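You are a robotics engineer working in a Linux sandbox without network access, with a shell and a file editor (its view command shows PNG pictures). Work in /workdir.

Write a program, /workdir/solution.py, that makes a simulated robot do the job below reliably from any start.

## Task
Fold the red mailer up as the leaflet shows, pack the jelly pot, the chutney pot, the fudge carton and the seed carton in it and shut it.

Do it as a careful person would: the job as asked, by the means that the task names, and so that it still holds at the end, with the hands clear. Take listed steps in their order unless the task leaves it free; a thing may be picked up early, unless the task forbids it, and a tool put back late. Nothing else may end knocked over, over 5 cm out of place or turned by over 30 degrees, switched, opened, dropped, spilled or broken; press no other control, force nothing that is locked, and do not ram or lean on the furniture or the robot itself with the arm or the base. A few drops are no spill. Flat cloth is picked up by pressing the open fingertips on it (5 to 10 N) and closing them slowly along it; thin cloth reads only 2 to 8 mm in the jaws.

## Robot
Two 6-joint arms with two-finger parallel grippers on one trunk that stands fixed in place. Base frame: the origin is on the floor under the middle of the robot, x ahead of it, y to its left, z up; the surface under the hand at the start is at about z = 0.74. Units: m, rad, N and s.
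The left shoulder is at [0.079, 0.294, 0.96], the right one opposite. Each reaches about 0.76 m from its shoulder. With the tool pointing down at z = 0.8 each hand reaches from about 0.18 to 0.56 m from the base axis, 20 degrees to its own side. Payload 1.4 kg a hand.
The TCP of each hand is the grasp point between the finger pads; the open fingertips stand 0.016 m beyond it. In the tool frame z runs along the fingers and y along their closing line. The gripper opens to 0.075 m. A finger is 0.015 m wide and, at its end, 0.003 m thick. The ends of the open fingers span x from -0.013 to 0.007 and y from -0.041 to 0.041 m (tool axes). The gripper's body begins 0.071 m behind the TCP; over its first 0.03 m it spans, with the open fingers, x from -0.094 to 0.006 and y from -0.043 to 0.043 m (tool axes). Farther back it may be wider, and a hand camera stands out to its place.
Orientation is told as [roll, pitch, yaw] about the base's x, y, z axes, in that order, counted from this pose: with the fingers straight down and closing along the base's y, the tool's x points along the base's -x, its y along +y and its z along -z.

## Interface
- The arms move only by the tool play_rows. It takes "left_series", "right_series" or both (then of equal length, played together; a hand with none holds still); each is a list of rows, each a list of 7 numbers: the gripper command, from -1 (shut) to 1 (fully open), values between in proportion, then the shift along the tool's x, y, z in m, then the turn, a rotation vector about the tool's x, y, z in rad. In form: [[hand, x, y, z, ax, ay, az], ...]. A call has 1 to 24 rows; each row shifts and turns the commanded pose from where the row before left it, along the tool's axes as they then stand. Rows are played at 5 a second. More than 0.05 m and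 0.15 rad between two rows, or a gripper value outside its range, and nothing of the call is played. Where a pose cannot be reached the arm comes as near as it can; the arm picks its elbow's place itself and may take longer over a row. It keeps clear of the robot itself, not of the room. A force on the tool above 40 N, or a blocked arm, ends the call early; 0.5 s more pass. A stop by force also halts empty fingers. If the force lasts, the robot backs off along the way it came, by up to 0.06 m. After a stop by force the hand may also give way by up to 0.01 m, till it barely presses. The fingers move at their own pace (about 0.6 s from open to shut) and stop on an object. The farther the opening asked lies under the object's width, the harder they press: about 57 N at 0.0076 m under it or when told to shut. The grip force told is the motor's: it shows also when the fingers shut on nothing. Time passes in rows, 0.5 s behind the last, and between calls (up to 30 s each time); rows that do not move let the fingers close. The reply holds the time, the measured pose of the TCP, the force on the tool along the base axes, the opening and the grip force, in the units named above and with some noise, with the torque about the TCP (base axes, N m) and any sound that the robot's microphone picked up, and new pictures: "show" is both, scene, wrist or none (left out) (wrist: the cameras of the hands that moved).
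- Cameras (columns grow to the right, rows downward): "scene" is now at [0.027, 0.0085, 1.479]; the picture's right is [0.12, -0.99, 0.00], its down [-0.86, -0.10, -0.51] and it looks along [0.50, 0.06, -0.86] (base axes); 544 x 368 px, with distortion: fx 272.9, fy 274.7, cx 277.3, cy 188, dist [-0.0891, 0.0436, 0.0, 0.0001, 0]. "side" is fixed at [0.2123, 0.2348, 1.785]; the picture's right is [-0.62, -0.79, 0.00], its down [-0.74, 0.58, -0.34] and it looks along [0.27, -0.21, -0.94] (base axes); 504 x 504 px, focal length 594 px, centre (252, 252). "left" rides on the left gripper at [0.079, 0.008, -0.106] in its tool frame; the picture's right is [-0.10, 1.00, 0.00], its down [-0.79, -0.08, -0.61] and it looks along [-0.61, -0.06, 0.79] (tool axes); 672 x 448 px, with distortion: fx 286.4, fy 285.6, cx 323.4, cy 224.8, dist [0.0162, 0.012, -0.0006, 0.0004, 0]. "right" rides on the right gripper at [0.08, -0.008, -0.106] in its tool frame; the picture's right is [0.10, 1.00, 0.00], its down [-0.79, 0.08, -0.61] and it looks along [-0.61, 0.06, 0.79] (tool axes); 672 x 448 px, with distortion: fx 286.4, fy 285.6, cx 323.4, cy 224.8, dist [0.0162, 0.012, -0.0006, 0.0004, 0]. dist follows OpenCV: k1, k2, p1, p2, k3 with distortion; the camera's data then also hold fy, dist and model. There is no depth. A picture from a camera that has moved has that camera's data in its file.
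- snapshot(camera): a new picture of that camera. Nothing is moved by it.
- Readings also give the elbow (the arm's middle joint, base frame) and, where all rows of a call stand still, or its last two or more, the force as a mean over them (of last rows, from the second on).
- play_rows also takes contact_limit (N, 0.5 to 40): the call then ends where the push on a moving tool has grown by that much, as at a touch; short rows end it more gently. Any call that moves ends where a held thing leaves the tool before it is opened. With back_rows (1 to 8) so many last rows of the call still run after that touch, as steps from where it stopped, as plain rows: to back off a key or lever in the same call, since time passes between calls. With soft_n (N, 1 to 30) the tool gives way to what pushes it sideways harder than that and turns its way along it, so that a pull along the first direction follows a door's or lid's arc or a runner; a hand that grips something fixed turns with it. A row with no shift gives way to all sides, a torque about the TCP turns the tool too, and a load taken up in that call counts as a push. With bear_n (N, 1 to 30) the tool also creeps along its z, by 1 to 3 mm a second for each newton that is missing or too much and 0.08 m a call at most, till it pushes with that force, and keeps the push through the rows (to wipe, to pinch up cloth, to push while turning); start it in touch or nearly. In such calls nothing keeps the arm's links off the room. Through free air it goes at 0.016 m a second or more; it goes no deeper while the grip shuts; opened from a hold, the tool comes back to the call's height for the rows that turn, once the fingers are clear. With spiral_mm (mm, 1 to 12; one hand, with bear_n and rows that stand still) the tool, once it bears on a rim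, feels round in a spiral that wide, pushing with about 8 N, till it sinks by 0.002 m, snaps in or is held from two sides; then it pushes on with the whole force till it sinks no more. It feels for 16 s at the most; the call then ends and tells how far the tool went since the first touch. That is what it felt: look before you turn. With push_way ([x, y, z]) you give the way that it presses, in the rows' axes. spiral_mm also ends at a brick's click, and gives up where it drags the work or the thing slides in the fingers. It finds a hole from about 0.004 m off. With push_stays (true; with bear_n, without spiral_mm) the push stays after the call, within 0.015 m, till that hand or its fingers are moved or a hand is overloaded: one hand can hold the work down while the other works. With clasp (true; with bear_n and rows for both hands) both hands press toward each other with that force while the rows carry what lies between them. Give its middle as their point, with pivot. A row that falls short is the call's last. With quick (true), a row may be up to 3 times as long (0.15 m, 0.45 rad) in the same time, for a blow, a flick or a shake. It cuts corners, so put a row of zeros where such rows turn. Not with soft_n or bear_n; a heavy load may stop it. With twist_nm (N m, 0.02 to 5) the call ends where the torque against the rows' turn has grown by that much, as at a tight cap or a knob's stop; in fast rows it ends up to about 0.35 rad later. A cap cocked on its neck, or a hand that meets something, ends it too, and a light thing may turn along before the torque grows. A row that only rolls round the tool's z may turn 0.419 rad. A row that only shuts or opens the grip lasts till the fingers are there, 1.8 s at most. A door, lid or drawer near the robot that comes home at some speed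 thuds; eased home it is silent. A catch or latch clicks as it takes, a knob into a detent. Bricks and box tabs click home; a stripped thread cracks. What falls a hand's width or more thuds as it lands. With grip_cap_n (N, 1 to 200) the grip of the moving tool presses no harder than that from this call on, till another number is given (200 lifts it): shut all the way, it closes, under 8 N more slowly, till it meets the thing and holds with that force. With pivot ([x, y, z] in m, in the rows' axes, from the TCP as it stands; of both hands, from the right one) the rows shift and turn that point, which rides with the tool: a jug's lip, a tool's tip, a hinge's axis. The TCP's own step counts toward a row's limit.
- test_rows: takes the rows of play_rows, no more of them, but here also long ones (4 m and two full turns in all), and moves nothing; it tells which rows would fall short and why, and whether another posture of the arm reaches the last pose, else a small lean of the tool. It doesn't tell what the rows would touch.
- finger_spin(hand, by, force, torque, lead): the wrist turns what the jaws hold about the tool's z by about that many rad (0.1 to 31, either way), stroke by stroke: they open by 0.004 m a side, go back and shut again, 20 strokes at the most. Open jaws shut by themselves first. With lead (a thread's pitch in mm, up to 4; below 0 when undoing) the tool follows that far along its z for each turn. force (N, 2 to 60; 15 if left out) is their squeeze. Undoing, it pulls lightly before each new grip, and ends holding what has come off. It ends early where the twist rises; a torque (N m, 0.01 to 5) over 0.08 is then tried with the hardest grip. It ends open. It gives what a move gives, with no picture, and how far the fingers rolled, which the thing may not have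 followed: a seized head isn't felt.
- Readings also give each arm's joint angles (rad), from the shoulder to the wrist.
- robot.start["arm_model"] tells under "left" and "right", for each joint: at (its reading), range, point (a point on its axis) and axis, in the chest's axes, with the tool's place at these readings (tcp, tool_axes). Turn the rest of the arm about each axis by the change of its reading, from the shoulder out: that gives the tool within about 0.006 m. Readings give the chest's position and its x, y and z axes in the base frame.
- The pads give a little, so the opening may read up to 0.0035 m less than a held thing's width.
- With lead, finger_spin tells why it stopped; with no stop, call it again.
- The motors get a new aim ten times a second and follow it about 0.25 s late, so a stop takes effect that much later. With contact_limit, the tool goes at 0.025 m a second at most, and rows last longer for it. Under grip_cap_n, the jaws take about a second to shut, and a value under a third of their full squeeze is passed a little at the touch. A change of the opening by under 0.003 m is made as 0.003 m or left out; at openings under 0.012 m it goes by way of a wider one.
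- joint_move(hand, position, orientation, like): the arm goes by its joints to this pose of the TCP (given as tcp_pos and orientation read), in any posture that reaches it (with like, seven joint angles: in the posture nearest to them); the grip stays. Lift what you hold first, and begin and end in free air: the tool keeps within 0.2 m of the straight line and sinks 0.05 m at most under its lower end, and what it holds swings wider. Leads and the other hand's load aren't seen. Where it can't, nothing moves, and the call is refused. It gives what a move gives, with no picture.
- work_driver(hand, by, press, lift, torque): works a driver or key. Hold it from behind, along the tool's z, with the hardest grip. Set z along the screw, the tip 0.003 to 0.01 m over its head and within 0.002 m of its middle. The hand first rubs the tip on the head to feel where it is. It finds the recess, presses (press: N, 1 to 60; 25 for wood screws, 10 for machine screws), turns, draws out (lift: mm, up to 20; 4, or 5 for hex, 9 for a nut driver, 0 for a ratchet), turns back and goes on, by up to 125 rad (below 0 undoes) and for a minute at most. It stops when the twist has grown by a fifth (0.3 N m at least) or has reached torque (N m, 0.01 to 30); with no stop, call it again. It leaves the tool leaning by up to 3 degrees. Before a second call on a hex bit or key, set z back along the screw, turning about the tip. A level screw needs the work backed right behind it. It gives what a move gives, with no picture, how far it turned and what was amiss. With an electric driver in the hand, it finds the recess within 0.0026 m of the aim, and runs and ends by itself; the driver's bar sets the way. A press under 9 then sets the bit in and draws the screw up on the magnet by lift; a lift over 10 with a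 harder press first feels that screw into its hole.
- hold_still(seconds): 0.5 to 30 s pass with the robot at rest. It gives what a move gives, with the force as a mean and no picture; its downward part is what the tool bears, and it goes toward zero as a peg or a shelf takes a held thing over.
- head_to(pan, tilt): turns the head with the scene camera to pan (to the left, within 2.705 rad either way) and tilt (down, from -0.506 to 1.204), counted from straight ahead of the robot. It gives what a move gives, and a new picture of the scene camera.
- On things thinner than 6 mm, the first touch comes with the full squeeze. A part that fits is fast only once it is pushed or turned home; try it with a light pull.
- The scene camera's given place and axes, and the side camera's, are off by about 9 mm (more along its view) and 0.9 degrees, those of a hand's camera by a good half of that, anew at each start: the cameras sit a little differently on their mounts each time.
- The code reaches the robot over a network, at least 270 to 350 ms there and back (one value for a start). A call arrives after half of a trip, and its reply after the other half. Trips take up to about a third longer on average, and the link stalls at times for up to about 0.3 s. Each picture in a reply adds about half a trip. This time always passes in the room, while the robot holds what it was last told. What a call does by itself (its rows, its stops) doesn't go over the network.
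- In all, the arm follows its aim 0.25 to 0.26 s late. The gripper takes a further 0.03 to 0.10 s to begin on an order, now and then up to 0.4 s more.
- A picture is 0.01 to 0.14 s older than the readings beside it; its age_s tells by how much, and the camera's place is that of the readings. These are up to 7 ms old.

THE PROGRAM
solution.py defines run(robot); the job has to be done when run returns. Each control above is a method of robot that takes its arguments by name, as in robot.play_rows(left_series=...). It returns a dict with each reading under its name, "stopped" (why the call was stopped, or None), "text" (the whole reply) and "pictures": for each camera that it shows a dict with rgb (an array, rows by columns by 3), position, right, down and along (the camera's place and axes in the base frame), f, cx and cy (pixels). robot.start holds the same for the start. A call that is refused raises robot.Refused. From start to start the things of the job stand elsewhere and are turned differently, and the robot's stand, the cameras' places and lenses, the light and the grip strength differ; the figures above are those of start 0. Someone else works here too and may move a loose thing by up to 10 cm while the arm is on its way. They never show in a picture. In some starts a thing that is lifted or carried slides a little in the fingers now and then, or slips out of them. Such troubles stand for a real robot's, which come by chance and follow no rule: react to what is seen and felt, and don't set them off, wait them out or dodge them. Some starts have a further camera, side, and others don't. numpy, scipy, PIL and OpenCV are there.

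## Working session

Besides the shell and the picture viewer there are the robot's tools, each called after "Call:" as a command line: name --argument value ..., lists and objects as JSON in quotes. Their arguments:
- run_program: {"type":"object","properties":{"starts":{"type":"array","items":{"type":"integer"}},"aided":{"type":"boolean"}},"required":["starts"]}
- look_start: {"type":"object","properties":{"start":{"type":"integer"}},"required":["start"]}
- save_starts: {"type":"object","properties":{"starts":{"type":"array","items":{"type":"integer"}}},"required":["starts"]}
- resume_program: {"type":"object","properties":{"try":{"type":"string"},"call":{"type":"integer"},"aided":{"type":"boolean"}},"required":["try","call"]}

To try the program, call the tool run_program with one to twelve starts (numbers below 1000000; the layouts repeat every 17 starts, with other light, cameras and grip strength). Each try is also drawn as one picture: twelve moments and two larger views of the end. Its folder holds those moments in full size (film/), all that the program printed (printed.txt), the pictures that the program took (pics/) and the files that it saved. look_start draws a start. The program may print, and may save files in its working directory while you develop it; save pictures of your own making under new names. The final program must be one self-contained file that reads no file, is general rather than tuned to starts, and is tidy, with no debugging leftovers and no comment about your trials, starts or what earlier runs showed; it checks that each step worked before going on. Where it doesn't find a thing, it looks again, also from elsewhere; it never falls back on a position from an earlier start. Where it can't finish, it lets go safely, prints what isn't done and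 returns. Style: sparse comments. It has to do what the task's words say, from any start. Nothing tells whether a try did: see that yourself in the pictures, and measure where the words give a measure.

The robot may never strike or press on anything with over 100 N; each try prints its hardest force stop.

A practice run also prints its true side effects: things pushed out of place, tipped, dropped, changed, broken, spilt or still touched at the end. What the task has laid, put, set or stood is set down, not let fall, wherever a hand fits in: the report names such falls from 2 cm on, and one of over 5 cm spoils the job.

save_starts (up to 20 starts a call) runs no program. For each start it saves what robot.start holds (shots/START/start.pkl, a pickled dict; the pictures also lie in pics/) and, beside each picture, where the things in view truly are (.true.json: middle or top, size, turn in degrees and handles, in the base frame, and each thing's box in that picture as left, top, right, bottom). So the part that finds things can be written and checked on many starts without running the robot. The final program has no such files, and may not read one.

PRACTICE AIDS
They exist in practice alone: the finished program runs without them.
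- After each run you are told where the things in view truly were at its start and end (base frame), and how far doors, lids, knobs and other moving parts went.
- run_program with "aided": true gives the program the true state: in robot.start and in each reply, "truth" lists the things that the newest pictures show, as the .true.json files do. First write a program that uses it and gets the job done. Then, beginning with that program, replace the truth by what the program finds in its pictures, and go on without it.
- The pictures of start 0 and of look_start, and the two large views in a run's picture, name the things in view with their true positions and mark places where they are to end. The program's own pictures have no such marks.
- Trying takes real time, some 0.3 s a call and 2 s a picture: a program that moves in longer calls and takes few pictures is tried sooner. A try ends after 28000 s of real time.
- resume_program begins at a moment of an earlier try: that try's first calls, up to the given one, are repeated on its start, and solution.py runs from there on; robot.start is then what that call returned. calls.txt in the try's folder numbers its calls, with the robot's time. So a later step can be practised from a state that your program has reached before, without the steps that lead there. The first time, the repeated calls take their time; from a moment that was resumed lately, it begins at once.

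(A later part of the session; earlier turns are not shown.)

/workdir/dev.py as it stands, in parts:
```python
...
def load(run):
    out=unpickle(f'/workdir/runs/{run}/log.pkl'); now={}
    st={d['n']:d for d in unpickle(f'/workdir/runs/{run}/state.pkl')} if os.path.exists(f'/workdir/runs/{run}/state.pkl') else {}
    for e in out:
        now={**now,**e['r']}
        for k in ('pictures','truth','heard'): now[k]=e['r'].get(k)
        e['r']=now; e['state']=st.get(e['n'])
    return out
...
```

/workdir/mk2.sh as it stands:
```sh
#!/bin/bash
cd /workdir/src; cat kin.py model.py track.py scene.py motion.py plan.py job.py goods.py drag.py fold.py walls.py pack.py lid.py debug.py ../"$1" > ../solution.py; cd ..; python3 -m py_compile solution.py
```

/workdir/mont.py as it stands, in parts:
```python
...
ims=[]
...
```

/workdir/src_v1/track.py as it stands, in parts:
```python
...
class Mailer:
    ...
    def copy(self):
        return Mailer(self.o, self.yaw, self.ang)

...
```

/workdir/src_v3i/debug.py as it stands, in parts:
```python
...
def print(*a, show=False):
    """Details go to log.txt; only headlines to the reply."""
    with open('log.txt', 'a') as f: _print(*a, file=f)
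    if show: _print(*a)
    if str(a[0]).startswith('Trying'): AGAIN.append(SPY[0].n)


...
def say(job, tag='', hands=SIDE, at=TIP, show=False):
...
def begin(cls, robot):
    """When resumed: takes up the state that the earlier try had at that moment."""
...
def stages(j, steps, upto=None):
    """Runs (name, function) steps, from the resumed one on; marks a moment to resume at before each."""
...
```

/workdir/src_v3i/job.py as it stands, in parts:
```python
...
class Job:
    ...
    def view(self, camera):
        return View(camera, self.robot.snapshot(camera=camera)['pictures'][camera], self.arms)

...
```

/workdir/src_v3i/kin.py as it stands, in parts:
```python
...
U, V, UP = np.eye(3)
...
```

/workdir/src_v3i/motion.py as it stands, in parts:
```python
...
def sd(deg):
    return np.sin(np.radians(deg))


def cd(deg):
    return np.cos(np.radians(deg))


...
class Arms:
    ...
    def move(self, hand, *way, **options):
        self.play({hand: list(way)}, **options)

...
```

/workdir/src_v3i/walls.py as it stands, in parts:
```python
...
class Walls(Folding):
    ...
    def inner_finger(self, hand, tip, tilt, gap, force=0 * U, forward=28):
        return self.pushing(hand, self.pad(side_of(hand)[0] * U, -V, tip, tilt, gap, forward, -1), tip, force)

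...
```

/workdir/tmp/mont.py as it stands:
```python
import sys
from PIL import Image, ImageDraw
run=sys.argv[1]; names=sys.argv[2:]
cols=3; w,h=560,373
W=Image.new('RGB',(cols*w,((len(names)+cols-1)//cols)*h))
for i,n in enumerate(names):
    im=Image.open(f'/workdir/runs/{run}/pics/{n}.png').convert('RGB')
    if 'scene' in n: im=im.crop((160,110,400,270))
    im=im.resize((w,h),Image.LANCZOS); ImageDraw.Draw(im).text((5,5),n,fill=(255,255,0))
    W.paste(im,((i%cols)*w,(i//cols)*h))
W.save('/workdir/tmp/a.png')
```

```bash
cd /workdir && ls runs/073_start231/pics | grep -E '^4[3-6].*png'; ls runs/073_start242/pics | grep -E '^4[3-6].*png'; ./lg 073_start242 sideL sideR | cut -c1-200; cat mont.py
```

```text
437_scene.png
438_left.png
439_right.png
446_scene.png
447_right.png
454_scene.png
455_right.png
461_scene.png
462_left.png
463_right.png
469_scene.png
446_scene.png
447_left.png
448_right.png
454_scene.png
455_right.png
462_scene.png
463_right.png
469_scene.png
== sideL@416
 look#422 d[-1 2] y0.3 sh0.68 0s 
#427 pinch r[100 33 39] F[0.4 -0.9 1.8] g2 | M[1 -1 2] y-1 t0 | front=87 fearL=100
#428 ear held r[100 22 29] F[0.5 -1.2 -7.8] g2 |  back=89
 look#430 d[-1 2] y-0.4 sh0.68 0s 
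#434 leant l[60 135 178] F[-1.4 1.4 -0.2] g0 r[102 22 28] F[0.5 -1.3 -8.1] g2 | M[-9 23 2] y-14 t0 | lid=-29 bearR=75
 look#438 d[-0 2] y0.0 sh0.61 3s bearR=75+16 WRONG
#443 tipped l[-247 2 12] F[1.1 0.5 -1.5] g0 r[112 24 35] F[-0 -1 1.4] g2 | M[3 -1 13] y-0 t5 | back=87 lid=-14 outerR=3
#445 down l[-208 -1 10] F[1.3 0.5 -0.9] g0 r[111 25 29] F[1.2 -3.1 -5.1] g2 | M[4 0 2] | back=89 outerR=1 outerL=8 topL=4 innerL=4
 look#448 d[-1 2] y-0.1 sh0.64 0s bearR=76+16 WRONG
 look#452 d[-1 2] y0.3 sh0.61 1s bearR=77+17 WRONG
#452 upright l[-125 2 89] F[2.8 1.7 -1.9] g40 | M[1 -2 2] | bearR=77 bearL=89 outerL=84 topL=7 innerL=6
 >>#453 ['stopped in row 13 (left hand): the held thing left the tool; the commanded pose is now the measured one']
#454 rolled l[-98 18 45] F[0.7 -0.2 -5 ] g39 | M[10 -10 1] y6 t0 | bearR=84 fearL=89 outerL=87 topL=61 innerL=89 wingL=25
 >>#455 ['stopped in row 4 (left hand): the held thing left the tool; the commanded pose is now the measured one']
#456 deep l[-100 24 42] F[1.9 0.2 -7.8] g27 | M[8 -4 2] y2 t0 | bearR=81 outerL=90 topL=70 innerL=107 wingL=50
#457 deep l[-96 4 15] F[0.3 -2 -2.2] g26 | M[8 2 1] | innerL=109
 >>#458 ['stopped in row 1 (left hand): the held thing left the tool; the commanded pose is now the measured one']
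#459 squeeze 0.028 l[-89 -6 11] F[-0.1 1.2 -1.1] g26 | M[5 6 2] y-2 t0 | bearR=77 topL=68 innerL=96
#460 squeeze 0.022 l[-92 -4 12] F[0.1 0.4 0.1] g22 | M[6 8 2] y-3 t0 | topL=70
#461 squeeze 0.016 l[-93 -6 12] F[-0 1 -0.6] g16 | M[5 7 2] y-2 t0 | innerL=105
#462 squeeze 0.011 l[-95 -6 12] F[0.4 0.5 0.6] g13 | M[4 7 3] y-2 t1 | innerL=106
#463 squeeze 0 l[-103 -6 12] F[0.8 0.8 -0.8] g9 | M[0 6 3] y-2 t1 | innerL=109
#464 squeeze 0 l[-102 -6 13] F[-0.3 1.3 -1.5] g8 | M[0 6 3] y-2 t1 | bearR=76 topL=73 innerL=108
 >>#465 ['heard: click, click']
#466 dragged l[-102 -6 5] F[-0.4 4.1 -14.9] g9 | M[0 5 2] y-3 t0 | topL=81 innerL=99
 look#471 d[-2 3] y0.3 sh0.61 1s fearL=90+12 bearR=76+19 innerL=99-11 WRONG
#471 let go l[-101 -57 71] F[0.3 1.9 -3.3] g32 | M[2 -3 2] | 
 look#475 d[-1 1] y0.5 sh0.57 0s wingL=24-24 fearL=90+11 bearR=76+20 WRONG
#477 press l[-88 -57 11] F[-0.9 -1.1 -2.8] g0 | M[-2 -6 2] y1 t0 | topL=83 innerL=96 wingL=24
#478 seated l[-88 -57 11] F[-0.9 -1.1 -2.9] g0 | M[-2 -6 2] y1 t0 | 
 look#482 d[-1 1] y0.5 sh0.54 6s fearL=90+10 bearR=76+20 WRONG
 look#486 d[-1 1] y0.1 sh0.57 0s wingL=24-24 fearL=90+9 bearR=76+19 WRONG
#490 press l[-90 -11 57] F[-0.2 -0.9 -17.7] g0 | M[1 -1 2] y-1 t0 | topL=95 innerL=86
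#491 seated l[-90 -11 57] F[-0.2 -0.9 -17.6] g0 | M[1 -1 2] y-1 t0 | 
 look#495 d[-0 1] y0.7 sh0.49 7s wingL=24-24 outerL=90+8 fearL=90+9 bearR=76+19 innerL=86+8 topL=94-8 WRONG
== sideR@496
import sys
from PIL import Image, ImageDraw
# mont.py out cols scale files...   (file may have :x0,y0,x1,y1 crop and/or @r rotate 180)
out,cols,sc=sys.argv[1],int(sys.argv[2]),float(sys.argv[3])
ims=[]
for f in sys.argv[4:]:
    rot=f.endswith('@r'); f=f[:-2] if rot else f
    n,*c=f.split(':')
    im=Image.open(n).convert('RGB')
    if c: im=im.crop(tuple(int(x) for x in c[0].split(',')))
    if rot: im=im.rotate(180)
    im=im.resize((int(im.width*sc),int(im.height*sc)),Image.LANCZOS)
    ImageDraw.Draw(im).text((3,3),n.split('/')[-1],fill='yellow'); ims.append(im)
w=max(i.width for i in ims);h=max(i.height for i in ims)
W=Image.new('RGB',(w*cols,h*((len(ims)+cols-1)//cols)))
for k,i in enumerate(ims): W.paste(i,((k%cols)*w,(k//cols)*h))
W.save(out)
```

```bash
cd /workdir && ls runs/073_start231/pics | grep png | tr '\n' ' ' | tr ' ' '\n' | sed -n '130,175p' | tr '\n' ' '; echo; grep -n "snapshot" runs/073_start231/calls.txt | sed -n '120,160p' | cut -c1-80
```

```text
446_scene.png 447_right.png 454_scene.png 455_right.png 461_scene.png 462_left.png 463_right.png 469_scene.png 470_left.png 471_right.png 473_scene.png 474_left.png 475_right.png 494_scene.png 495_left.png 496_right.png 498_scene.png 499_left.png 500_right.png 507_scene.png 508_left.png 509_right.png 515_scene.png 516_left.png 518_scene.png 520_scene.png 521_left.png 525_scene.png 526_left.png 534_scene.png 535_left.png 536_right.png 538_scene.png 539_left.png 540_right.png 554_scene.png 555_left.png 556_right.png 558_scene.png 559_left.png 560_right.png 567_scene.png 568_left.png 569_right.png 575_scene.png 580_scene.png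 
388:388 748.1 s snapshot
404:404 776.9 s snapshot
405:405 777.5 s snapshot
406:406 778.0 s snapshot
413:413 796.5 s snapshot
414:414 797.0 s snapshot
421:421 808.3 s snapshot
422:422 808.8 s snapshot
428:428 827.1 s snapshot
429:429 827.6 s snapshot
430:430 828.2 s snapshot
436:436 841.3 s snapshot
437:437 841.8 s snapshot
438:438 842.5 s snapshot
440:440 846.7 s snapshot
441:441 847.2 s snapshot
442:442 847.8 s snapshot
461:461 882.4 s snapshot
462:462 883.0 s snapshot
463:463 883.5 s snapshot
465:465 889.9 s snapshot
466:466 890.4 s snapshot
467:467 891.0 s snapshot
474:474 902.2 s snapshot
475:475 902.8 s snapshot
476:476 903.3 s snapshot
482:482 919.7 s snapshot
483:483 920.3 s snapshot
485:485 926.5 s snapshot
487:487 932.7 s snapshot
488:488 933.3 s snapshot
492:492 939.3 s snapshot
493:493 939.9 s snapshot
501:501 956.0 s snapshot
502:502 956.8 s snapshot
503:503 957.3 s snapshot
505:505 961.4 s snapshot
506:506 962.0 s snapshot
507:507 962.6 s snapshot
521:521 992.7 s snapshot
522:522 993.3 s snapshot
```

```bash
cd /workdir && cat > tmp/pn.py <<'E'
import pickle,sys,numpy as np
from PIL import Image
# pn.py RUN n... : montage of snapshots with these call numbers
run=sys.argv[1]; ns=[int(a) for a in sys.argv[2:]]
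f=open(f'/workdir/runs/{run}/log.pkl','rb'); ims=[]
while True:
    try: e=pickle.load(f)
    except EOFError: break
    if e['n'] in ns:
        for k,p in (e['r'].get('pictures') or {}).items(): ims.append(Image.fromarray(np.asarray(p['rgb'])))
w=max(i.width for i in ims);h=max(i.height for i in ims); cols=min(3,len(ims))
W=Image.new('RGB',(w*cols,h*((len(ims)+cols-1)//cols)))
for k,i in enumerate(ims): W.paste(i,((k%cols)*w,(k//cols)*h))
W.save('/workdir/tmp/a.png')
E
python3 tmp/pn.py 073_start231 440 441 442 && cp tmp/a.png tmp/b.png && python3 tmp/pn.py 073_start232 456 457 458 && python3 mont.py tmp/c.png 1 1 tmp/b.png tmp/a.png
```

```text
(no output)
```

View /workdir/tmp/c.png

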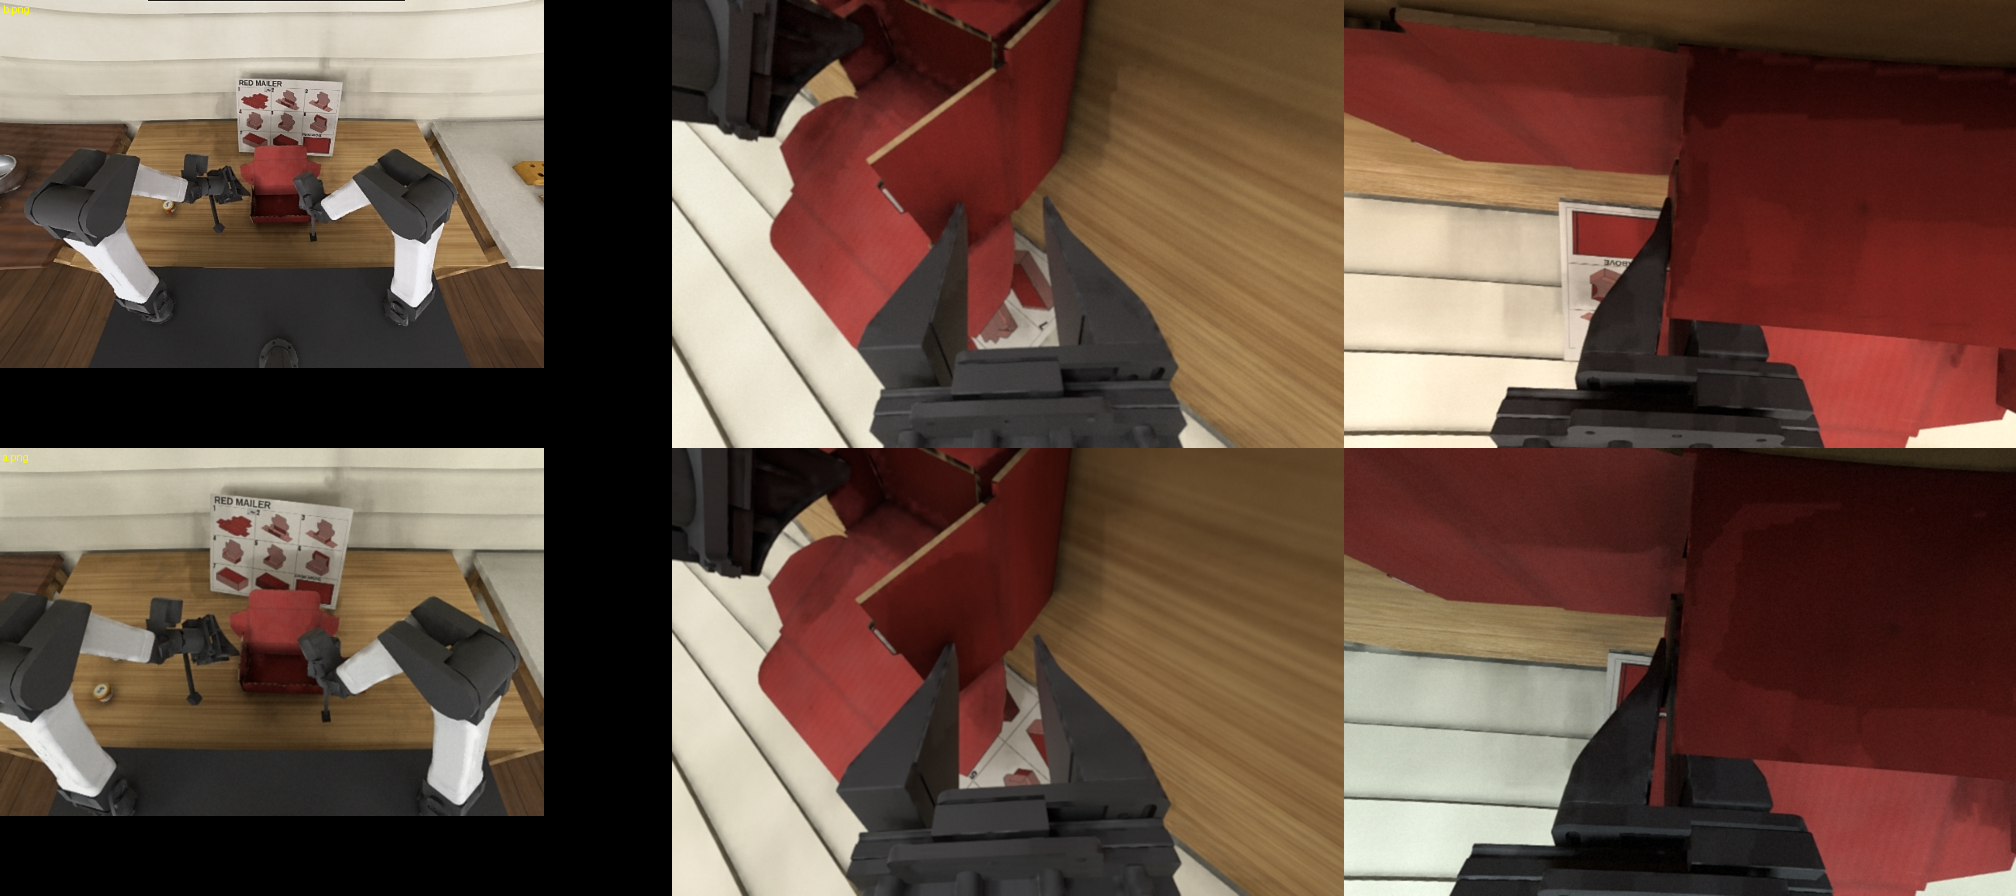

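```bash
cd /workdir && cat mark; cat src/plan.py | sed -n 1,70p; sed -n 438,446p runs/073_start242/calls.txt; sed -n 450,456p runs/073_start242/calls.txt
```

```text
#!/usr/bin/env python3
# mark RUN N STAGE : makes call N of that try a moment to resume at
import sys,pickle,os
def unp(f):
    out=[]
    with open(f,'rb') as f:
        while f.peek(1): out.append(pickle.load(f))
    return out
run,n,stage=sys.argv[1],int(sys.argv[2]),sys.argv[3]
S=unp(f'/workdir/runs/{run}/state.pkl')
d=dict([d for d in S if d['n']==n][-1]); e=[e for e in unp(f'/workdir/runs/{run}/log.pkl') if e['n']==n][-1]
nxt=[x for x in S if x['n']==n+1]
if nxt: d['job']=nxt[0]['job']
d.update(mark=stage,tcp=[e['r'][h+'_tcp_pos'] for h in ('left','right')]); d.setdefault('trail',dict(left=[],right=[])); d.setdefault('clicks',0); d['job'].setdefault('holds',{})
os.makedirs('/workdir/marks',exist_ok=True); pickle.dump(d,open(f"/workdir/marks/{run}_{d['t']:.1f}.pkl",'wb')); print(run,n,e['call'],d['t'],d['job']['holds'])


# Solids are boxes with rounded edges: middle, axes, half sizes, rounding.
TOP = (vec(.6, 0, TABLE - .1), np.eye(3), vec(.45, .9, .1), 0)
TRUNK = (vec(.03, 0, .885), np.eye(3), vec(.13, .4, .045), .012)
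NEIGHBOURS = [(vec(.5, s * .95, TABLE), np.eye(3), vec(.5, .28, .15), 0) for s in (1, -1)]
LINKS = ((2, 3, .045), (3, 4, .04), (4, 6, .036))
LEVER = vec(.42, .42, .36, .25, .2, .12)
MARGIN = .02


def bounds(points, R, rounding=0.):
    low, high = (points @ R).min(0), (points @ R).max(0)
    return R @ (low + high) / 2, R, (high - low) / 2, rounding


def panel_solids(m):
    out = {}
    for name, (R, t) in frames(m.ang).items():
        flat = np.array([(u, v, w) for u, v in PANELS[name][3] for w in (0, CARD)])
        out[name] = bounds(m.world(flat @ R.T + t), m.R @ R)
    return out


def good_solid(name, at, yaw):
    size = vec(*GOODS[name][0])
    return at + UP * size[2] / 2, rz(yaw), size / 2, 0


def leaflet_solid(foot):
    across = unit(np.r_[foot[1] - foot[0], 0])
    slope = unit(np.cross(across, UP) + UP)
    ends = np.c_[foot, [TABLE, TABLE]] + np.outer((-.02, .02), across)
    return bounds(np.r_[ends, ends + .35 * slope], np.c_[slope, across, np.cross(slope, across)], .004)


def arm_solids(hand, q, gap):
    """An arm as the other one must avoid it; the robot itself keeps the two further apart than they could be."""
    p, R, links = fk(hand, q, True)
    out = [bounds(hull, R, .004 if k < 4 else .018) for k, hull in enumerate(hand_hulls(p, R, gap))]
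    for i, j, radius in ((1, 2, .05), *LINKS):
        along = unit(links[j][0] - links[i][0])
        axes = np.c_[along, links[1][1], np.cross(along, links[1][1])]
        out.append(bounds(np.array([links[i][0], links[j][0]]), axes, radius + .018))
    return out


def hand_points(gap):
    out = []
    for hull in hand_hulls(np.zeros(3), np.eye(3), gap):
        grid = hull.reshape(2, 2, 2, 3)
        for axis in range(3):
            ends = np.moveaxis(grid, axis, 0)
            n = int(np.linalg.norm(ends[1] - ends[0], axis=-1).max() / .027) + 2
            grid = np.moveaxis(np.linspace(ends[0], ends[1], n), 0, axis)
        out.append(grid.reshape(-1, 3))
    return np.vstack(out)


class Space:
    """The room that a hand has among solids; load: points of what it holds, in the tool's frame."""

    def __init__(self, hand, gap, solids, load=()):
        self.hand, self.points = hand, np.vstack([hand_points(gap), *load])
        self.radii = np.r_[np.full(len(self.points), .002), np.repeat([r for *_, r in LINKS], 6)]
        self.middle, self.axes, self.half, self.rounding = map(np.array, zip(*solids))

    def gaps(self, Q):
        """The distance from each solid, for each set of joint angles."""
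        p, R, links = fk(self.hand, Q, True)
438 813.6 s snapshot
439 820.8 s play_rows
440 822.1 s play_rows
441 823.4 s play_rows
442 824.7 s play_rows
443 827.1 s play_rows
444 828.7 s play_rows
445 831.0 s play_rows
446 831.2 s snapshot
450 836.3 s snapshot
451 836.7 s snapshot
452 837.2 s snapshot
453 841.9 s play_rows
454 842.9 s play_rows
455 844.9 s play_rows
456 846.1 s play_rows
```

```bash
cd /workdir && grep -n "def hand_hulls" -A16 src/*.py; ./mark 073_start231 442 roll; cat > exp/z1.py <<'E'


class T(Truthful, Closing): pass
FALLBACK = False
def run(robot):
    j = begin(T, robot); hand = 'left'; a = j.arms; out = -U
    def rolled(bend, tilt, gap, push):
        tip = (out * (.103 - .0068 * sd(bend / 2) - .038 * sd(bend) + .003 * cd(bend))
               + UP * (.0597 + .0068 * cd(bend / 2) + .038 * cd(bend) + .003 * sd(bend)))
        return j.inner_finger(hand, tip, tilt, gap, -push * UP * sd(bend) - out * push * cd(bend))
    def go():
        say(j, 'start', show=True)
        for x in ((22, 42, .055, 3), (45, 40, .06, 3), (68, 35, .06, 3), (90, 30, .058, 3), (101, 24, .054, 3.5), (112, 18, .049, 4), (124, 12, .045, 5), (135, 6, .04, 6)):
            a.move(hand, rolled(*x), step=.008)
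            say(j, f'b{x[0]}', [hand], show=True)
            if x[0] > 60: j.view('scene'); j.view('right')
    stages(j, [('roll', go)])
E
./mk2.sh exp/z1.py
```

```text
src/track.py:3:def hand_hulls(p, R, gap):
src/track.py-4-    """Convex pieces that cover a gripper with its camera."""
src/track.py-5-    out = []
src/track.py-6-    for s in (-1, 1):
src/track.py-7-        rings = [[(x, s * (gap / 2 + y), z) for x in xs for y in (0, thick)] for xs, thick, z in
src/track.py-8-                 (((.006, -.005), .003, .016), ((.006, -.028), .008, -.008), ((.006, -.075), .028, -.06))]
src/track.py-9-        out += [rings[0] + rings[1], rings[1] + rings[2]]
src/track.py-10-    wide = max(.045, gap / 2 + .028)
src/track.py-11-    for xs, ys, zs in (((-.1, .008), (-wide, wide), (-.092, -.056)), ((-.075, -.013), (-.031, .031), (-.2, -.09)),
src/track.py-12-                       ((.07, .105), (-.022, .022), (-.135, -.1)), ((-.02, .08), (-.012, .012), (-.14, -.118))):
src/track.py-13-        out.append([(x, y, z) for x in xs for y in ys for z in zs])
src/track.py-14-    return [p + np.array(h) @ R.T for h in out]
src/track.py-15-
src/track.py-16-
src/track.py-17-def arm_hulls(hand, q):
src/track.py-18-    links = fk(hand, q, True)[2]
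src/track.py-19-    ball = np.array([(x, y, z) for x in (-1, 0, 1) for y in (-1, 0, 1) for z in (-1, 0, 1) if x or y or z], float)Traceback (most recent call last):
  File "/workdir/./mark", line 14, in <module>
    d.update(mark=stage,tcp=[e['r'][h+'_tcp_pos'] for h in ('left','right')]); d.setdefault('trail',dict(left=[],right=[])); d.setdefault('clicks',0); d['job'].setdefault('holds',{})
                             ~~~~~~^^^^^^^^^^^^^^
KeyError: 'left_tcp_pos'
```

Call:
resume_program --try "073_start231" --call 442 --aided true

```text
start 231: the program crashed; ended at 848 s after 0 calls; force stops 0; side effects: gift mailer right back ear is still touched; gift mailer left inner is still touched; gift mailer right front ear is still touched; picture: runs/074_start231/film.png
truly, at the start (base frame, m): red mailer middle [0.437, -0.013, 0.741], turned 50.0 degrees; jelly pot middle [0.406, 0.418, 0.756], turned 8.0 degrees; red mailer inside top [0.434, -0.01, 0.743], turned 50.0 degrees; chutney pot middle [0.604, 0.245, 0.756], turned -125.0 degrees; fudge carton middle [0.552, -0.2, 0.75], turned -102.0 degrees; seed carton middle [0.404, -0.371, 0.749], turned 85.0 degrees; red mailer lid middle [0.303, 0.099, 0.741], turned to -0.0 degrees (shut 90.0, open 0.0); red mailer left front ear middle [0.423, -0.165, 0.741], turned to -0.0 degrees (shut 90.0, open 0.0); red mailer left wall top middle [0.331, -0.14, 0.741], turned to 0.0 degrees (shut 90.0, open 0.0); red mailer left inner wall middle [0.311, -0.164, 0.741], turned to 0.0 degrees (shut 90.0, open 0.0); red mailer tuck flap middle [0.239, 0.152, 0.741], turned to -0.0 degrees (shut 90.0, open 0.0); red mailer left outer wall middle [0.352, -0.115, 0.741], turned to -0.0 degrees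 (shut 90.0, open 0.0); red mailer right lid wing middle [0.375, 0.187, 0.741], turned to 0.0 degrees (shut 90.0, open 0.0); red mailer back wall middle [0.369, 0.044, 0.741], turned to -0.0 degrees (shut 90.0, open 0.0); red mailer right back ear middle [0.451, 0.139, 0.741], turned to 0.0 degrees (shut 90.0, open 0.0); red mailer left lid wing middle [0.229, 0.013, 0.741], turned to 0.0 degrees (shut 90.0, open 0.0)
truly, at the end (base frame, m): red mailer middle [0.41, -0.009, 0.742], turned -89.0 degrees; jelly pot middle [0.406, 0.418, 0.756], turned 8.0 degrees; red mailer inside top [0.414, -0.009, 0.743], turned -89.0 degrees; chutney pot middle [0.507, 0.473, 0.756], turned -98.0 degrees; fudge carton middle [0.528, -0.454, 0.75], turned 160.0 degrees; seed carton middle [0.404, -0.454, 0.749], turned -25.0 degrees; red mailer right back ear middle [0.445, -0.108, 0.77], turned to 92.2 degrees (shut 90.0, open 0.0); red mailer left inner wall middle [0.407, 0.094, 0.834], turned to 5.5 degrees (shut 90.0, open 0.0); red mailer left wall top middle [0.407, 0.098, 0.803], turned to 6.3 degrees (shut 90.0, open 0.0); red mailer right front ear middle [0.377, -0.106, 0.77], turned to 99.4 degrees (shut 90.0, open 0.0); red mailer right outer wall middle [0.413, -0.142, 0.742], turned to 0.9 degrees (shut 90.0, open 0.0); red mailer left outer wall middle [0.407, 0.096, 0.771], turned to 86.1 degrees (shut 90.0, open 0.0); red mailer right wall top middle [0.413, -0.174, 0.742], turned to 1.0 degrees (shut 90.0, open 0.0); red mailer left front ear middle [0.373, 0.086, 0.77], turned to 98.4 degrees (shut 90.0, open 0.0); red mailer left back ear middle [0.441, 0.091, 0.77], turned to 90.7 degrees (shut 90.0, open 0.0); red mailer left lid wing middle [0.486, 0.106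, 0.855], turned to 0.3 degrees (shut 90.0, open 0.0)
truly, parts that move: red mailer lid turns from 90 (shut) to 0 (open) degrees: -0 at the start, -33.3 to 24.2 on the way, -16.5 at the end; red mailer left front ear turns from 90 (shut) to 0 (open) degrees: -0 at the start, -27.9 to 166.3 on the way, 98.4 at the end; red mailer left wall top turns from 90 (shut) to 0 (open) degrees: 0 at the start, 0 to 6.6 on the way, 6.3 at the end; red mailer left inner wall turns from 90 (shut) to 0 (open) degrees: 0 at the start, 0 to 5.8 on the way, 5.5 at the end; red mailer tuck flap turns from 90 (shut) to 0 (open) degrees: -0 at the start, -2.3 to 5.2 on the way, -1.5 at the end; red mailer left outer wall turns from 90 (shut) to 0 (open) degrees: -0 at the start, -0 to 86.1 on the way, 86.1 at the end; red mailer right lid wing turns from 90 (shut) to 0 (open) degrees: 0 at the start, 0 to 0.2 on the way, 0.1 at the end; red mailer back wall turns from 90 (shut) to 0 (open) degrees: -0 at the start, -0 to 139.1 on the way, 88.3 at the end
Traceback (most recent call last):
  File "solution.py", line 2217, in run
    j = begin(T, robot); hand = 'left'; a = j.arms; out = -U
  File "solution.py", line 2165, in begin
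    d = next(d for d in ds if np.abs(np.array(d['tcp']) - [robot.start[h + '_tcp_pos'] for h in SIDE]).max() < .002)
StopIteration
```

```bash
cd /workdir && python3 - <<'E'
s=open('mark').read()
s=s.replace("e=[e for e in unp(f'/workdir/runs/{run}/log.pkl') if e['n']==n][-1]","e=[e for e in unp(f'/workdir/runs/{run}/log.pkl') if e['n']<=n and 'left_tcp_pos' in e['r']][-1]")
open('mark','w').write(s)
E
./mark 073_start231 442 roll; ls marks | tail -3; head -c 600 runs/074_start231/calls.txt | tail -3
```

```text
073_start231 442 play_rows 846.3 {'right': 'ear'}
044_start9_478.4.pkl
073_start231_846.3.pkl
30 58.7 s play_rows
31 62.9 s play_rows
32 63.
```

Call:
resume_program --try "073_start231" --call 442 --aided true

```text
start 231: the program crashed; ended at 848 s after 0 calls; force stops 0; side effects: gift mailer right back ear is still touched; gift mailer left inner is still touched; gift mailer right front ear is still touched; picture: runs/075_start231/film.png
truly, at the start (base frame, m): red mailer middle [0.437, -0.013, 0.741], turned 50.0 degrees; jelly pot middle [0.406, 0.418, 0.756], turned 8.0 degrees; red mailer inside top [0.434, -0.01, 0.743], turned 50.0 degrees; chutney pot middle [0.604, 0.245, 0.756], turned -125.0 degrees; fudge carton middle [0.552, -0.2, 0.75], turned -102.0 degrees; seed carton middle [0.404, -0.371, 0.749], turned 85.0 degrees; red mailer lid middle [0.303, 0.099, 0.741], turned to -0.0 degrees (shut 90.0, open 0.0); red mailer left front ear middle [0.423, -0.165, 0.741], turned to -0.0 degrees (shut 90.0, open 0.0); red mailer left wall top middle [0.331, -0.14, 0.741], turned to 0.0 degrees (shut 90.0, open 0.0); red mailer left inner wall middle [0.311, -0.164, 0.741], turned to 0.0 degrees (shut 90.0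, open 0.0); red mailer tuck flap middle [0.239, 0.152, 0.741], turned to -0.0 degrees (shut 90.0, open 0.0); red mailer left outer wall middle [0.352, -0.115, 0.741], turned to -0.0 degrees (shut 90.0, open 0.0); red mailer right lid wing middle [0.375, 0.187, 0.741], turned to 0.0 degrees (shut 90.0, open 0.0); red mailer back wall middle [0.369, 0.044, 0.741], turned to -0.0 degrees (shut 90.0, open 0.0); red mailer right back ear middle [0.451, 0.139, 0.741], turned to 0.0 degrees (shut 90.0, open 0.0); red mailer left lid wing middle [0.229, 0.013, 0.741], turned to 0.0 degrees (shut 90.0, open 0.0)
truly, at the end (base frame, m): red mailer middle [0.41, -0.009, 0.742], turned -89.0 degrees; jelly pot middle [0.406, 0.418, 0.756], turned 8.0 degrees; red mailer inside top [0.414, -0.009, 0.743], turned -89.0 degrees; chutney pot middle [0.507, 0.473, 0.756], turned -98.0 degrees; fudge carton middle [0.528, -0.454, 0.75], turned 160.0 degrees; seed carton middle [0.404, -0.454, 0.749], turned -25.0 degrees; red mailer right back ear middle [0.445, -0.108, 0.77], turned to 92.2 degrees (shut 90.0, open 0.0); red mailer left inner wall middle [0.407, 0.094, 0.834], turned to 5.5 degrees (shut 90.0, open 0.0); red mailer left wall top middle [0.407, 0.098, 0.803], turned to 6.3 degrees (shut 90.0, open 0.0); red mailer right front ear middle [0.377, -0.106, 0.77], turned to 99.4 degrees (shut 90.0, open 0.0); red mailer right outer wall middle [0.413, -0.142, 0.742], turned to 0.9 degrees (shut 90.0, open 0.0); red mailer left outer wall middle [0.407, 0.096, 0.771], turned to 86.1 degrees (shut 90.0, open 0.0); red mailer right wall top middle [0.413, -0.174, 0.742], turned to 1.0 degrees (shut 90.0, open 0.0); red mailer left front ear middle [0.373, 0.086, 0.77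], turned to 98.4 degrees (shut 90.0, open 0.0); red mailer left back ear middle [0.441, 0.091, 0.77], turned to 90.7 degrees (shut 90.0, open 0.0); red mailer left lid wing middle [0.486, 0.106, 0.855], turned to 0.3 degrees (shut 90.0, open 0.0)
truly, parts that move: red mailer lid turns from 90 (shut) to 0 (open) degrees: -0 at the start, -0 to -0 on the way, -0 at the end; red mailer left front ear turns from 90 (shut) to 0 (open) degrees: -0 at the start, -0 to 98.4 on the way, 98.4 at the end; red mailer left wall top turns from 90 (shut) to 0 (open) degrees: 0 at the start, 0 to 6.3 on the way, 6.3 at the end; red mailer left inner wall turns from 90 (shut) to 0 (open) degrees: 0 at the start, 0 to 5.5 on the way, 5.5 at the end; red mailer tuck flap turns from 90 (shut) to 0 (open) degrees: -0 at the start, -0 to -0 on the way, -0 at the end; red mailer left outer wall turns from 90 (shut) to 0 (open) degrees: -0 at the start, -0 to 86.1 on the way, 86.1 at the end; red mailer right lid wing turns from 90 (shut) to 0 (open) degrees: 0 at the start, 0 to 0 on the way, 0 at the end; red mailer back wall turns from 90 (shut) to 0 (open) degrees: -0 at the start, -0 to -0 on the way, -0 at the end
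Traceback (most recent call last):
  File "solution.py", line 2217, in run
    j = begin(T, robot); hand = 'left'; a = j.arms; out = -U
  File "solution.py", line 2165, in begin
    d = next(d for d in ds if np.abs(np.array(d['tcp']) - [robot.start[h + '_tcp_pos'] for h in SIDE]).max() < .002)
StopIteration
```

```bash
cd /workdir && python3 - <<'E'
import pickle
f=open('runs/075_start231/log.pkl','rb'); e=pickle.load(f); print(e['r']['t'], e['r']['left_tcp_pos'])
import shutil; shutil.copy('marks/073_start231_846.3.pkl', f"marks/073_start231_{e['r']['t']:.1f}.pkl")
E
```

```text
847.8 [0.4005, 0.1226, 0.8434]
```

Call:
resume_program --try "073_start231" --call 442 --aided true

```text
start 231: the program ran to its end; ended at 867 s after 21 calls; force stops 0; side effects: gift mailer right front ear is still touched; gift mailer right back ear is still touched; gift mailer left inner is still touched; picture: runs/076_start231/film.png
truly, at the start (base frame, m): red mailer middle [0.437, -0.013, 0.741], turned 50.0 degrees; jelly pot middle [0.406, 0.418, 0.756], turned 8.0 degrees; red mailer inside top [0.434, -0.01, 0.743], turned 50.0 degrees; chutney pot middle [0.604, 0.245, 0.756], turned -125.0 degrees; fudge carton middle [0.552, -0.2, 0.75], turned -102.0 degrees; seed carton middle [0.404, -0.371, 0.749], turned 85.0 degrees; red mailer lid middle [0.303, 0.099, 0.741], turned to -0.0 degrees (shut 90.0, open 0.0); red mailer left front ear middle [0.423, -0.165, 0.741], turned to -0.0 degrees (shut 90.0, open 0.0); red mailer left wall top middle [0.331, -0.14, 0.741], turned to 0.0 degrees (shut 90.0, open 0.0); red mailer left inner wall middle [0.311, -0.164, 0.741], turned to 0.0 degrees (shut 90.0, open 0.0); red mailer tuck flap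 middle [0.239, 0.152, 0.741], turned to -0.0 degrees (shut 90.0, open 0.0); red mailer left outer wall middle [0.352, -0.115, 0.741], turned to -0.0 degrees (shut 90.0, open 0.0); red mailer right lid wing middle [0.375, 0.187, 0.741], turned to 0.0 degrees (shut 90.0, open 0.0); red mailer back wall middle [0.369, 0.044, 0.741], turned to -0.0 degrees (shut 90.0, open 0.0); red mailer right back ear middle [0.451, 0.139, 0.741], turned to 0.0 degrees (shut 90.0, open 0.0); red mailer left lid wing middle [0.229, 0.013, 0.741], turned to 0.0 degrees (shut 90.0, open 0.0)
truly, at the end (base frame, m): red mailer middle [0.408, -0.01, 0.741], turned -88.0 degrees; jelly pot middle [0.406, 0.418, 0.756], turned 8.0 degrees; red mailer inside top [0.412, -0.01, 0.743], turned -88.0 degrees; chutney pot middle [0.507, 0.473, 0.756], turned -98.0 degrees; fudge carton middle [0.528, -0.454, 0.75], turned 160.0 degrees; seed carton middle [0.404, -0.454, 0.749], turned -25.0 degrees; red mailer left outer wall middle [0.404, 0.093, 0.771], turned to 89.0 degrees (shut 90.0, open 0.0); red mailer left wall top middle [0.404, 0.09, 0.799], turned to 98.4 degrees (shut 90.0, open 0.0); red mailer left inner wall middle [0.404, 0.077, 0.772], turned to 61.6 degrees (shut 90.0, open 0.0); red mailer right back ear middle [0.445, -0.107, 0.77], turned to 93.2 degrees (shut 90.0, open 0.0); red mailer left front ear middle [0.37, 0.088, 0.77], turned to 89.6 degrees (shut 90.0, open 0.0); red mailer left back ear middle [0.437, 0.091, 0.77], turned to 89.5 degrees (shut 90.0, open 0.0); red mailer right front ear middle [0.378, -0.108, 0.77], turned to 98.6 degrees (shut 90.0, open 0.0); red mailer right outer wall middle [0.413, -0.143, 0.742], turned to 0.8 degrees (shut 90.0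, open 0.0); red mailer right wall top middle [0.414, -0.175, 0.742], turned to 1.0 degrees (shut 90.0, open 0.0); red mailer right lid wing middle [0.491, -0.121, 0.855], turned to 0.1 degrees (shut 90.0, open 0.0)
truly, parts that move: red mailer lid turns from 90 (shut) to 0 (open) degrees: -0 at the start, -0 to -0 on the way, -0 at the end; red mailer left front ear turns from 90 (shut) to 0 (open) degrees: -0 at the start, -0 to 100.9 on the way, 89.6 at the end; red mailer left wall top turns from 90 (shut) to 0 (open) degrees: 0 at the start, 0 to 98.5 on the way, 98.4 at the end; red mailer left inner wall turns from 90 (shut) to 0 (open) degrees: 0 at the start, 0 to 61.6 on the way, 61.6 at the end; red mailer tuck flap turns from 90 (shut) to 0 (open) degrees: -0 at the start, -0 to -0 on the way, -0 at the end; red mailer left outer wall turns from 90 (shut) to 0 (open) degrees: -0 at the start, -0 to 90.5 on the way, 89 at the end; red mailer right lid wing turns from 90 (shut) to 0 (open) degrees: 0 at the start, 0 to 0.1 on the way, 0.1 at the end; red mailer back wall turns from 90 (shut) to 0 (open) degrees: -0 at the start, -0 to -0 on the way, -0 at the end
#443 start l[-122   -1   88] F[ 1.   0.4 -0.4] g40 r[99 21 25] F[ 0.  -1.  -8.4] g2 | M[1 0 1] y1 t0 | 
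#444 b22 l[-110   -5   84] F[ 2.7  0.6 -1.9] g55 | M[ 2 -1  2] y2 t0 | outerL=90 topL=14 innerL=11
#445 b45 l[-97  -7  73] F[ 2.4  1.5 -3.3] g60 | M[ 3 -2  1] y2 t0 | topL=35 innerL=13
#446 b68 l[-90  -6  62] F[ 2.3  1.8 -5.4] g60 | M[ 3 -2  1] y2 t0 | topL=57
#449 b90 l[-88  -5  49] F[ 0.6  0.9 -4.1] g57 | M[ 3 -2  1] y2 t0 | topL=82 innerL=12
#452 b101 l[-90  -5  45] F[ 0.2  0.7 -4.1] g54 | M[ 3 -2  1] y2 t0 | outerL=89 topL=95
#455 b112 l[-88  -3  43] F[-0.6  1.2 -5.7] g50 | M[ 3 -2  1] y2 t0 | fearL=101 outerL=90 innerL=16
#458 b124 l[-96  -4  34] F[-1.7  0.3 -4.2] g45 | M[ 3 -2  1] y2 t0 | fearL=91 outerL=89 topL=98 innerL=39
#461 b135 l[-105   -5   28] F[-2.5 -0.5 -2.8] g40 | M[ 2 -2  1] y2 t0 | innerL=62
roll@443 | again [] wrong [] t 866 real 51 front=88 back=88 lid=-16 fearR=99 bearR=93 fearL=90 bearL=90 outerL=89 topL=98 innerL=62
```

```bash
cd /workdir && cat > exp/z1.py <<'E'


class T(Truthful, Closing): pass
FALLBACK = False
def run(robot):
    j = begin(T, robot); hand = 'left'; a = j.arms; out = -U
    def rolled(bend, tilt, gap, push):
        tip = (out * (.103 - .0068 * sd(bend / 2) - .038 * sd(bend) + .003 * cd(bend))
               + UP * (.0597 + .0068 * cd(bend / 2) + .038 * cd(bend) + .003 * sd(bend)))
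        return j.inner_finger(hand, tip, tilt, gap, -push * UP * sd(bend) - out * max(0, push * cd(bend)))
    def go():
        say(j, 'start', show=True)
        S = ((22, 42, .055, 3), (45, 40, .06, 3), (68, 35, .06, 3), (90, 30, .058, 3), (112, 18, .049, 4), (135, 6, .04, 6))
        for part in (S[:5], S[5:]):
            a.move(hand, *[rolled(*x) for x in part], step=.008)
            say(j, f'b{part[-1][0]}', show=True)
            j.view('scene'); j.view('right'); j.view('left')
    stages(j, [('roll', go)])
E
./mk2.sh exp/z1.py
```

```text
(no output)
```

Call:
resume_program --try "073_start231" --call 442 --aided true

```text
start 231: the program ran to its end; ended at 858 s after 9 calls; force stops 0; side effects: gift mailer right back ear is still touched; gift mailer left inner is still touched; picture: runs/077_start231/film.png
truly, at the start (base frame, m): red mailer middle [0.437, -0.013, 0.741], turned 50.0 degrees; jelly pot middle [0.406, 0.418, 0.756], turned 8.0 degrees; red mailer inside top [0.434, -0.01, 0.743], turned 50.0 degrees; chutney pot middle [0.604, 0.245, 0.756], turned -125.0 degrees; fudge carton middle [0.552, -0.2, 0.75], turned -102.0 degrees; seed carton middle [0.404, -0.371, 0.749], turned 85.0 degrees; red mailer lid middle [0.303, 0.099, 0.741], turned to -0.0 degrees (shut 90.0, open 0.0); red mailer left front ear middle [0.423, -0.165, 0.741], turned to -0.0 degrees (shut 90.0, open 0.0); red mailer left wall top middle [0.331, -0.14, 0.741], turned to 0.0 degrees (shut 90.0, open 0.0); red mailer left inner wall middle [0.311, -0.164, 0.741], turned to 0.0 degrees (shut 90.0, open 0.0); red mailer tuck flap middle [0.239, 0.152, 0.741], turned to -0.0 degrees (shut 90.0, open 0.0); red mailer left outer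 wall middle [0.352, -0.115, 0.741], turned to -0.0 degrees (shut 90.0, open 0.0); red mailer right lid wing middle [0.375, 0.187, 0.741], turned to 0.0 degrees (shut 90.0, open 0.0); red mailer back wall middle [0.369, 0.044, 0.741], turned to -0.0 degrees (shut 90.0, open 0.0); red mailer right back ear middle [0.451, 0.139, 0.741], turned to 0.0 degrees (shut 90.0, open 0.0); red mailer left lid wing middle [0.229, 0.013, 0.741], turned to 0.0 degrees (shut 90.0, open 0.0)
truly, at the end (base frame, m): red mailer middle [0.408, -0.011, 0.741], turned -88.0 degrees; jelly pot middle [0.406, 0.418, 0.756], turned 8.0 degrees; red mailer inside top [0.412, -0.01, 0.743], turned -88.0 degrees; chutney pot middle [0.507, 0.473, 0.756], turned -98.0 degrees; fudge carton middle [0.528, -0.454, 0.75], turned 160.0 degrees; seed carton middle [0.404, -0.454, 0.749], turned -25.0 degrees; red mailer left wall top middle [0.404, 0.089, 0.799], turned to 99.0 degrees (shut 90.0, open 0.0); red mailer left inner wall middle [0.405, 0.065, 0.779], turned to 33.9 degrees (shut 90.0, open 0.0); red mailer left outer wall middle [0.404, 0.092, 0.771], turned to 90.4 degrees (shut 90.0, open 0.0); red mailer right back ear middle [0.445, -0.108, 0.77], turned to 93.1 degrees (shut 90.0, open 0.0); red mailer left front ear middle [0.371, 0.086, 0.769], turned to 95.1 degrees (shut 90.0, open 0.0); red mailer left back ear middle [0.437, 0.09, 0.77], turned to 90.7 degrees (shut 90.0, open 0.0); red mailer right front ear middle [0.378, -0.108, 0.769], turned to 98.6 degrees (shut 90.0, open 0.0); red mailer right outer wall middle [0.413, -0.143, 0.742], turned to 0.9 degrees (shut 90.0, open 0.0); red mailer right wall top middle [0.414, -0.175, 0.742], turned to 1.0 degrees (shut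 90.0, open 0.0); red mailer right lid wing middle [0.491, -0.121, 0.855], turned to 0.1 degrees (shut 90.0, open 0.0)
truly, parts that move: red mailer lid turns from 90 (shut) to 0 (open) degrees: -0 at the start, -0 to -0 on the way, -0 at the end; red mailer left front ear turns from 90 (shut) to 0 (open) degrees: -0 at the start, -0 to 102.4 on the way, 95.1 at the end; red mailer left wall top turns from 90 (shut) to 0 (open) degrees: 0 at the start, 0 to 99 on the way, 99 at the end; red mailer left inner wall turns from 90 (shut) to 0 (open) degrees: 0 at the start, 0 to 33.9 on the way, 33.9 at the end; red mailer tuck flap turns from 90 (shut) to 0 (open) degrees: -0 at the start, -0 to -0 on the way, -0 at the end; red mailer left outer wall turns from 90 (shut) to 0 (open) degrees: -0 at the start, -0 to 90.4 on the way, 90.4 at the end; red mailer right lid wing turns from 90 (shut) to 0 (open) degrees: 0 at the start, 0 to 0.1 on the way, 0.1 at the end; red mailer back wall turns from 90 (shut) to 0 (open) degrees: -0 at the start, -0 to -0 on the way, -0 at the end
#443 start l[-122   -1   88] F[ 1.   0.4 -0.4] g40 r[99 21 25] F[ 0.  -1.  -8.4] g2 | M[1 0 1] y1 t0 | 
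#444 b112 l[-85  -4  44] F[-0.2  0.7 -4.3] g49 r[99 21 25] F[ 0.1 -1.1 -8.4] g2 | M[ 2 -2  1] y2 t0 | fearL=102 outerL=90 topL=94 innerL=15
#448 b135 l[-87  -3  34] F[-0.7  0.3 -3.8] g40 r[99 21 25] F[-0.  -0.8 -8.7] g2 | M[ 3 -2  1] y2 t0 | fearL=95 topL=99 innerL=34
roll@443 | again [] wrong [] t 856 real 26 front=88 back=88 lid=-16 fearR=99 bearR=93 fearL=95 bearL=91 outerL=90 topL=99 innerL=34
```

```bash
cd /workdir && sed -i 's/for part in (S\[:5\], S\[5:\]):/for part in (S,):/' exp/z1.py && ./mk2.sh exp/z1.py; sed -n 443,445p runs/073_start231/calls.txt; tail -10 runs/077_start231/calls.txt
```

```text
443 852.2 s play_rows
444 854.1 s play_rows
445 855.4 s play_rows
442 847.8 s snapshot
443 849.3 s hold_still
444 852.7 s play_rows
445 853.1 s snapshot
446 853.6 s snapshot
447 854.2 s snapshot
448 856.2 s play_rows
449 856.5 s snapshot
450 857.1 s snapshot
451 857.6 s snapshot
```

Call:
resume_program --try "073_start231" --call 442 --aided true

```text
start 231: the program ran to its end; ended at 855 s after 5 calls; force stops 0; side effects: gift mailer right back ear is still touched; gift mailer left inner is still touched; picture: runs/078_start231/film.png
truly, at the start (base frame, m): red mailer middle [0.437, -0.013, 0.741], turned 50.0 degrees; jelly pot middle [0.406, 0.418, 0.756], turned 8.0 degrees; red mailer inside top [0.434, -0.01, 0.743], turned 50.0 degrees; chutney pot middle [0.604, 0.245, 0.756], turned -125.0 degrees; fudge carton middle [0.552, -0.2, 0.75], turned -102.0 degrees; seed carton middle [0.404, -0.371, 0.749], turned 85.0 degrees; red mailer lid middle [0.303, 0.099, 0.741], turned to -0.0 degrees (shut 90.0, open 0.0); red mailer left front ear middle [0.423, -0.165, 0.741], turned to -0.0 degrees (shut 90.0,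 open 0.0); red mailer left wall top middle [0.331, -0.14, 0.741], turned to 0.0 degrees (shut 90.0, open 0.0); red mailer left inner wall middle [0.311, -0.164, 0.741], turned to 0.0 degrees (shut 90.0, open 0.0); red mailer tuck flap middle [0.239, 0.152, 0.741], turned to -0.0 degrees (shut 90.0, open 0.0); red mailer left outer wall middle [0.352, -0.115, 0.741], turned to -0.0 degrees (shut 90.0, open 0.0); red mailer right lid wing middle [0.375, 0.187, 0.741], turned to 0.0 degrees (shut 90.0, open 0.0); red mailer back wall middle [0.369, 0.044, 0.741], turned to -0.0 degrees (shut 90.0, open 0.0); red mailer right back ear middle [0.451, 0.139, 0.741], turned to 0.0 degrees (shut 90.0, open 0.0); red mailer left lid wing middle [0.229, 0.013, 0.741], turned to 0.0 degrees (shut 90.0, open 0.0)
truly, at the end (base frame, m): red mailer middle [0.408, -0.011, 0.741], turned -88.0 degrees; jelly pot middle [0.406, 0.418, 0.756], turned 8.0 degrees; red mailer inside top [0.412, -0.011, 0.743], turned -88.0 degrees; chutney pot middle [0.507, 0.473, 0.756], turned -98.0 degrees; fudge carton middle [0.528, -0.454, 0.75], turned 160.0 degrees; seed carton middle [0.404, -0.454, 0.749], turned -25.0 degrees; red mailer left inner wall middle [0.405, 0.065, 0.779], turned to 33.9 degrees (shut 90.0, open 0.0); red mailer left wall top middle [0.404, 0.088, 0.799], turned to 99.2 degrees (shut 90.0, open 0.0); red mailer left outer wall middle [0.404, 0.092, 0.771], turned to 90.4 degrees (shut 90.0, open 0.0); red mailer right back ear middle [0.445, -0.108, 0.77], turned to 93.2 degrees (shut 90.0, open 0.0); red mailer left front ear middle [0.371, 0.085, 0.77], turned to 95.0 degrees (shut 90.0, open 0.0); red mailer left back ear middle [0.438, 0.09, 0.77], turned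 to 91.0 degrees (shut 90.0, open 0.0); red mailer right front ear middle [0.378, -0.108, 0.77], turned to 98.6 degrees (shut 90.0, open 0.0); red mailer right outer wall middle [0.413, -0.143, 0.742], turned to 0.9 degrees (shut 90.0, open 0.0); red mailer right wall top middle [0.414, -0.176, 0.742], turned to 1.0 degrees (shut 90.0, open 0.0); red mailer right lid wing middle [0.491, -0.121, 0.855], turned to 0.1 degrees (shut 90.0, open 0.0)
truly, parts that move: red mailer lid turns from 90 (shut) to 0 (open) degrees: -0 at the start, -0 to -0 on the way, -0 at the end; red mailer left front ear turns from 90 (shut) to 0 (open) degrees: -0 at the start, -0 to 98.4 on the way, 95 at the end; red mailer left wall top turns from 90 (shut) to 0 (open) degrees: 0 at the start, 0 to 99.2 on the way, 99.2 at the end; red mailer left inner wall turns from 90 (shut) to 0 (open) degrees: 0 at the start, 0 to 33.9 on the way, 33.9 at the end; red mailer tuck flap turns from 90 (shut) to 0 (open) degrees: -0 at the start, -0 to -0 on the way, -0 at the end; red mailer left outer wall turns from 90 (shut) to 0 (open) degrees: -0 at the start, -0 to 90.4 on the way, 90.4 at the end; red mailer right lid wing turns from 90 (shut) to 0 (open) degrees: 0 at the start, 0 to 0.1 on the way, 0.1 at the end; red mailer back wall turns from 90 (shut) to 0 (open) degrees: -0 at the start, -0 to -0 on the way, -0 at the end
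#443 start l[-122   -1   88] F[ 1.   0.4 -0.4] g40 r[99 21 25] F[ 0.  -1.  -8.4] g2 | M[1 0 1] y1 t0 | 
#444 b135 l[-87  -4  34] F[-1.1  0.3 -3.3] g40 r[99 21 25] F[-0.  -1.  -8.5] g2 | M[ 3 -2  1] y2 t0 | fearL=95 outerL=90 topL=99 innerL=34
roll@443 | again [] wrong [] t 853 real 26 front=88 back=88 lid=-16 fearR=99 bearR=93 fearL=95 bearL=91 outerL=90 topL=99 innerL=34
```

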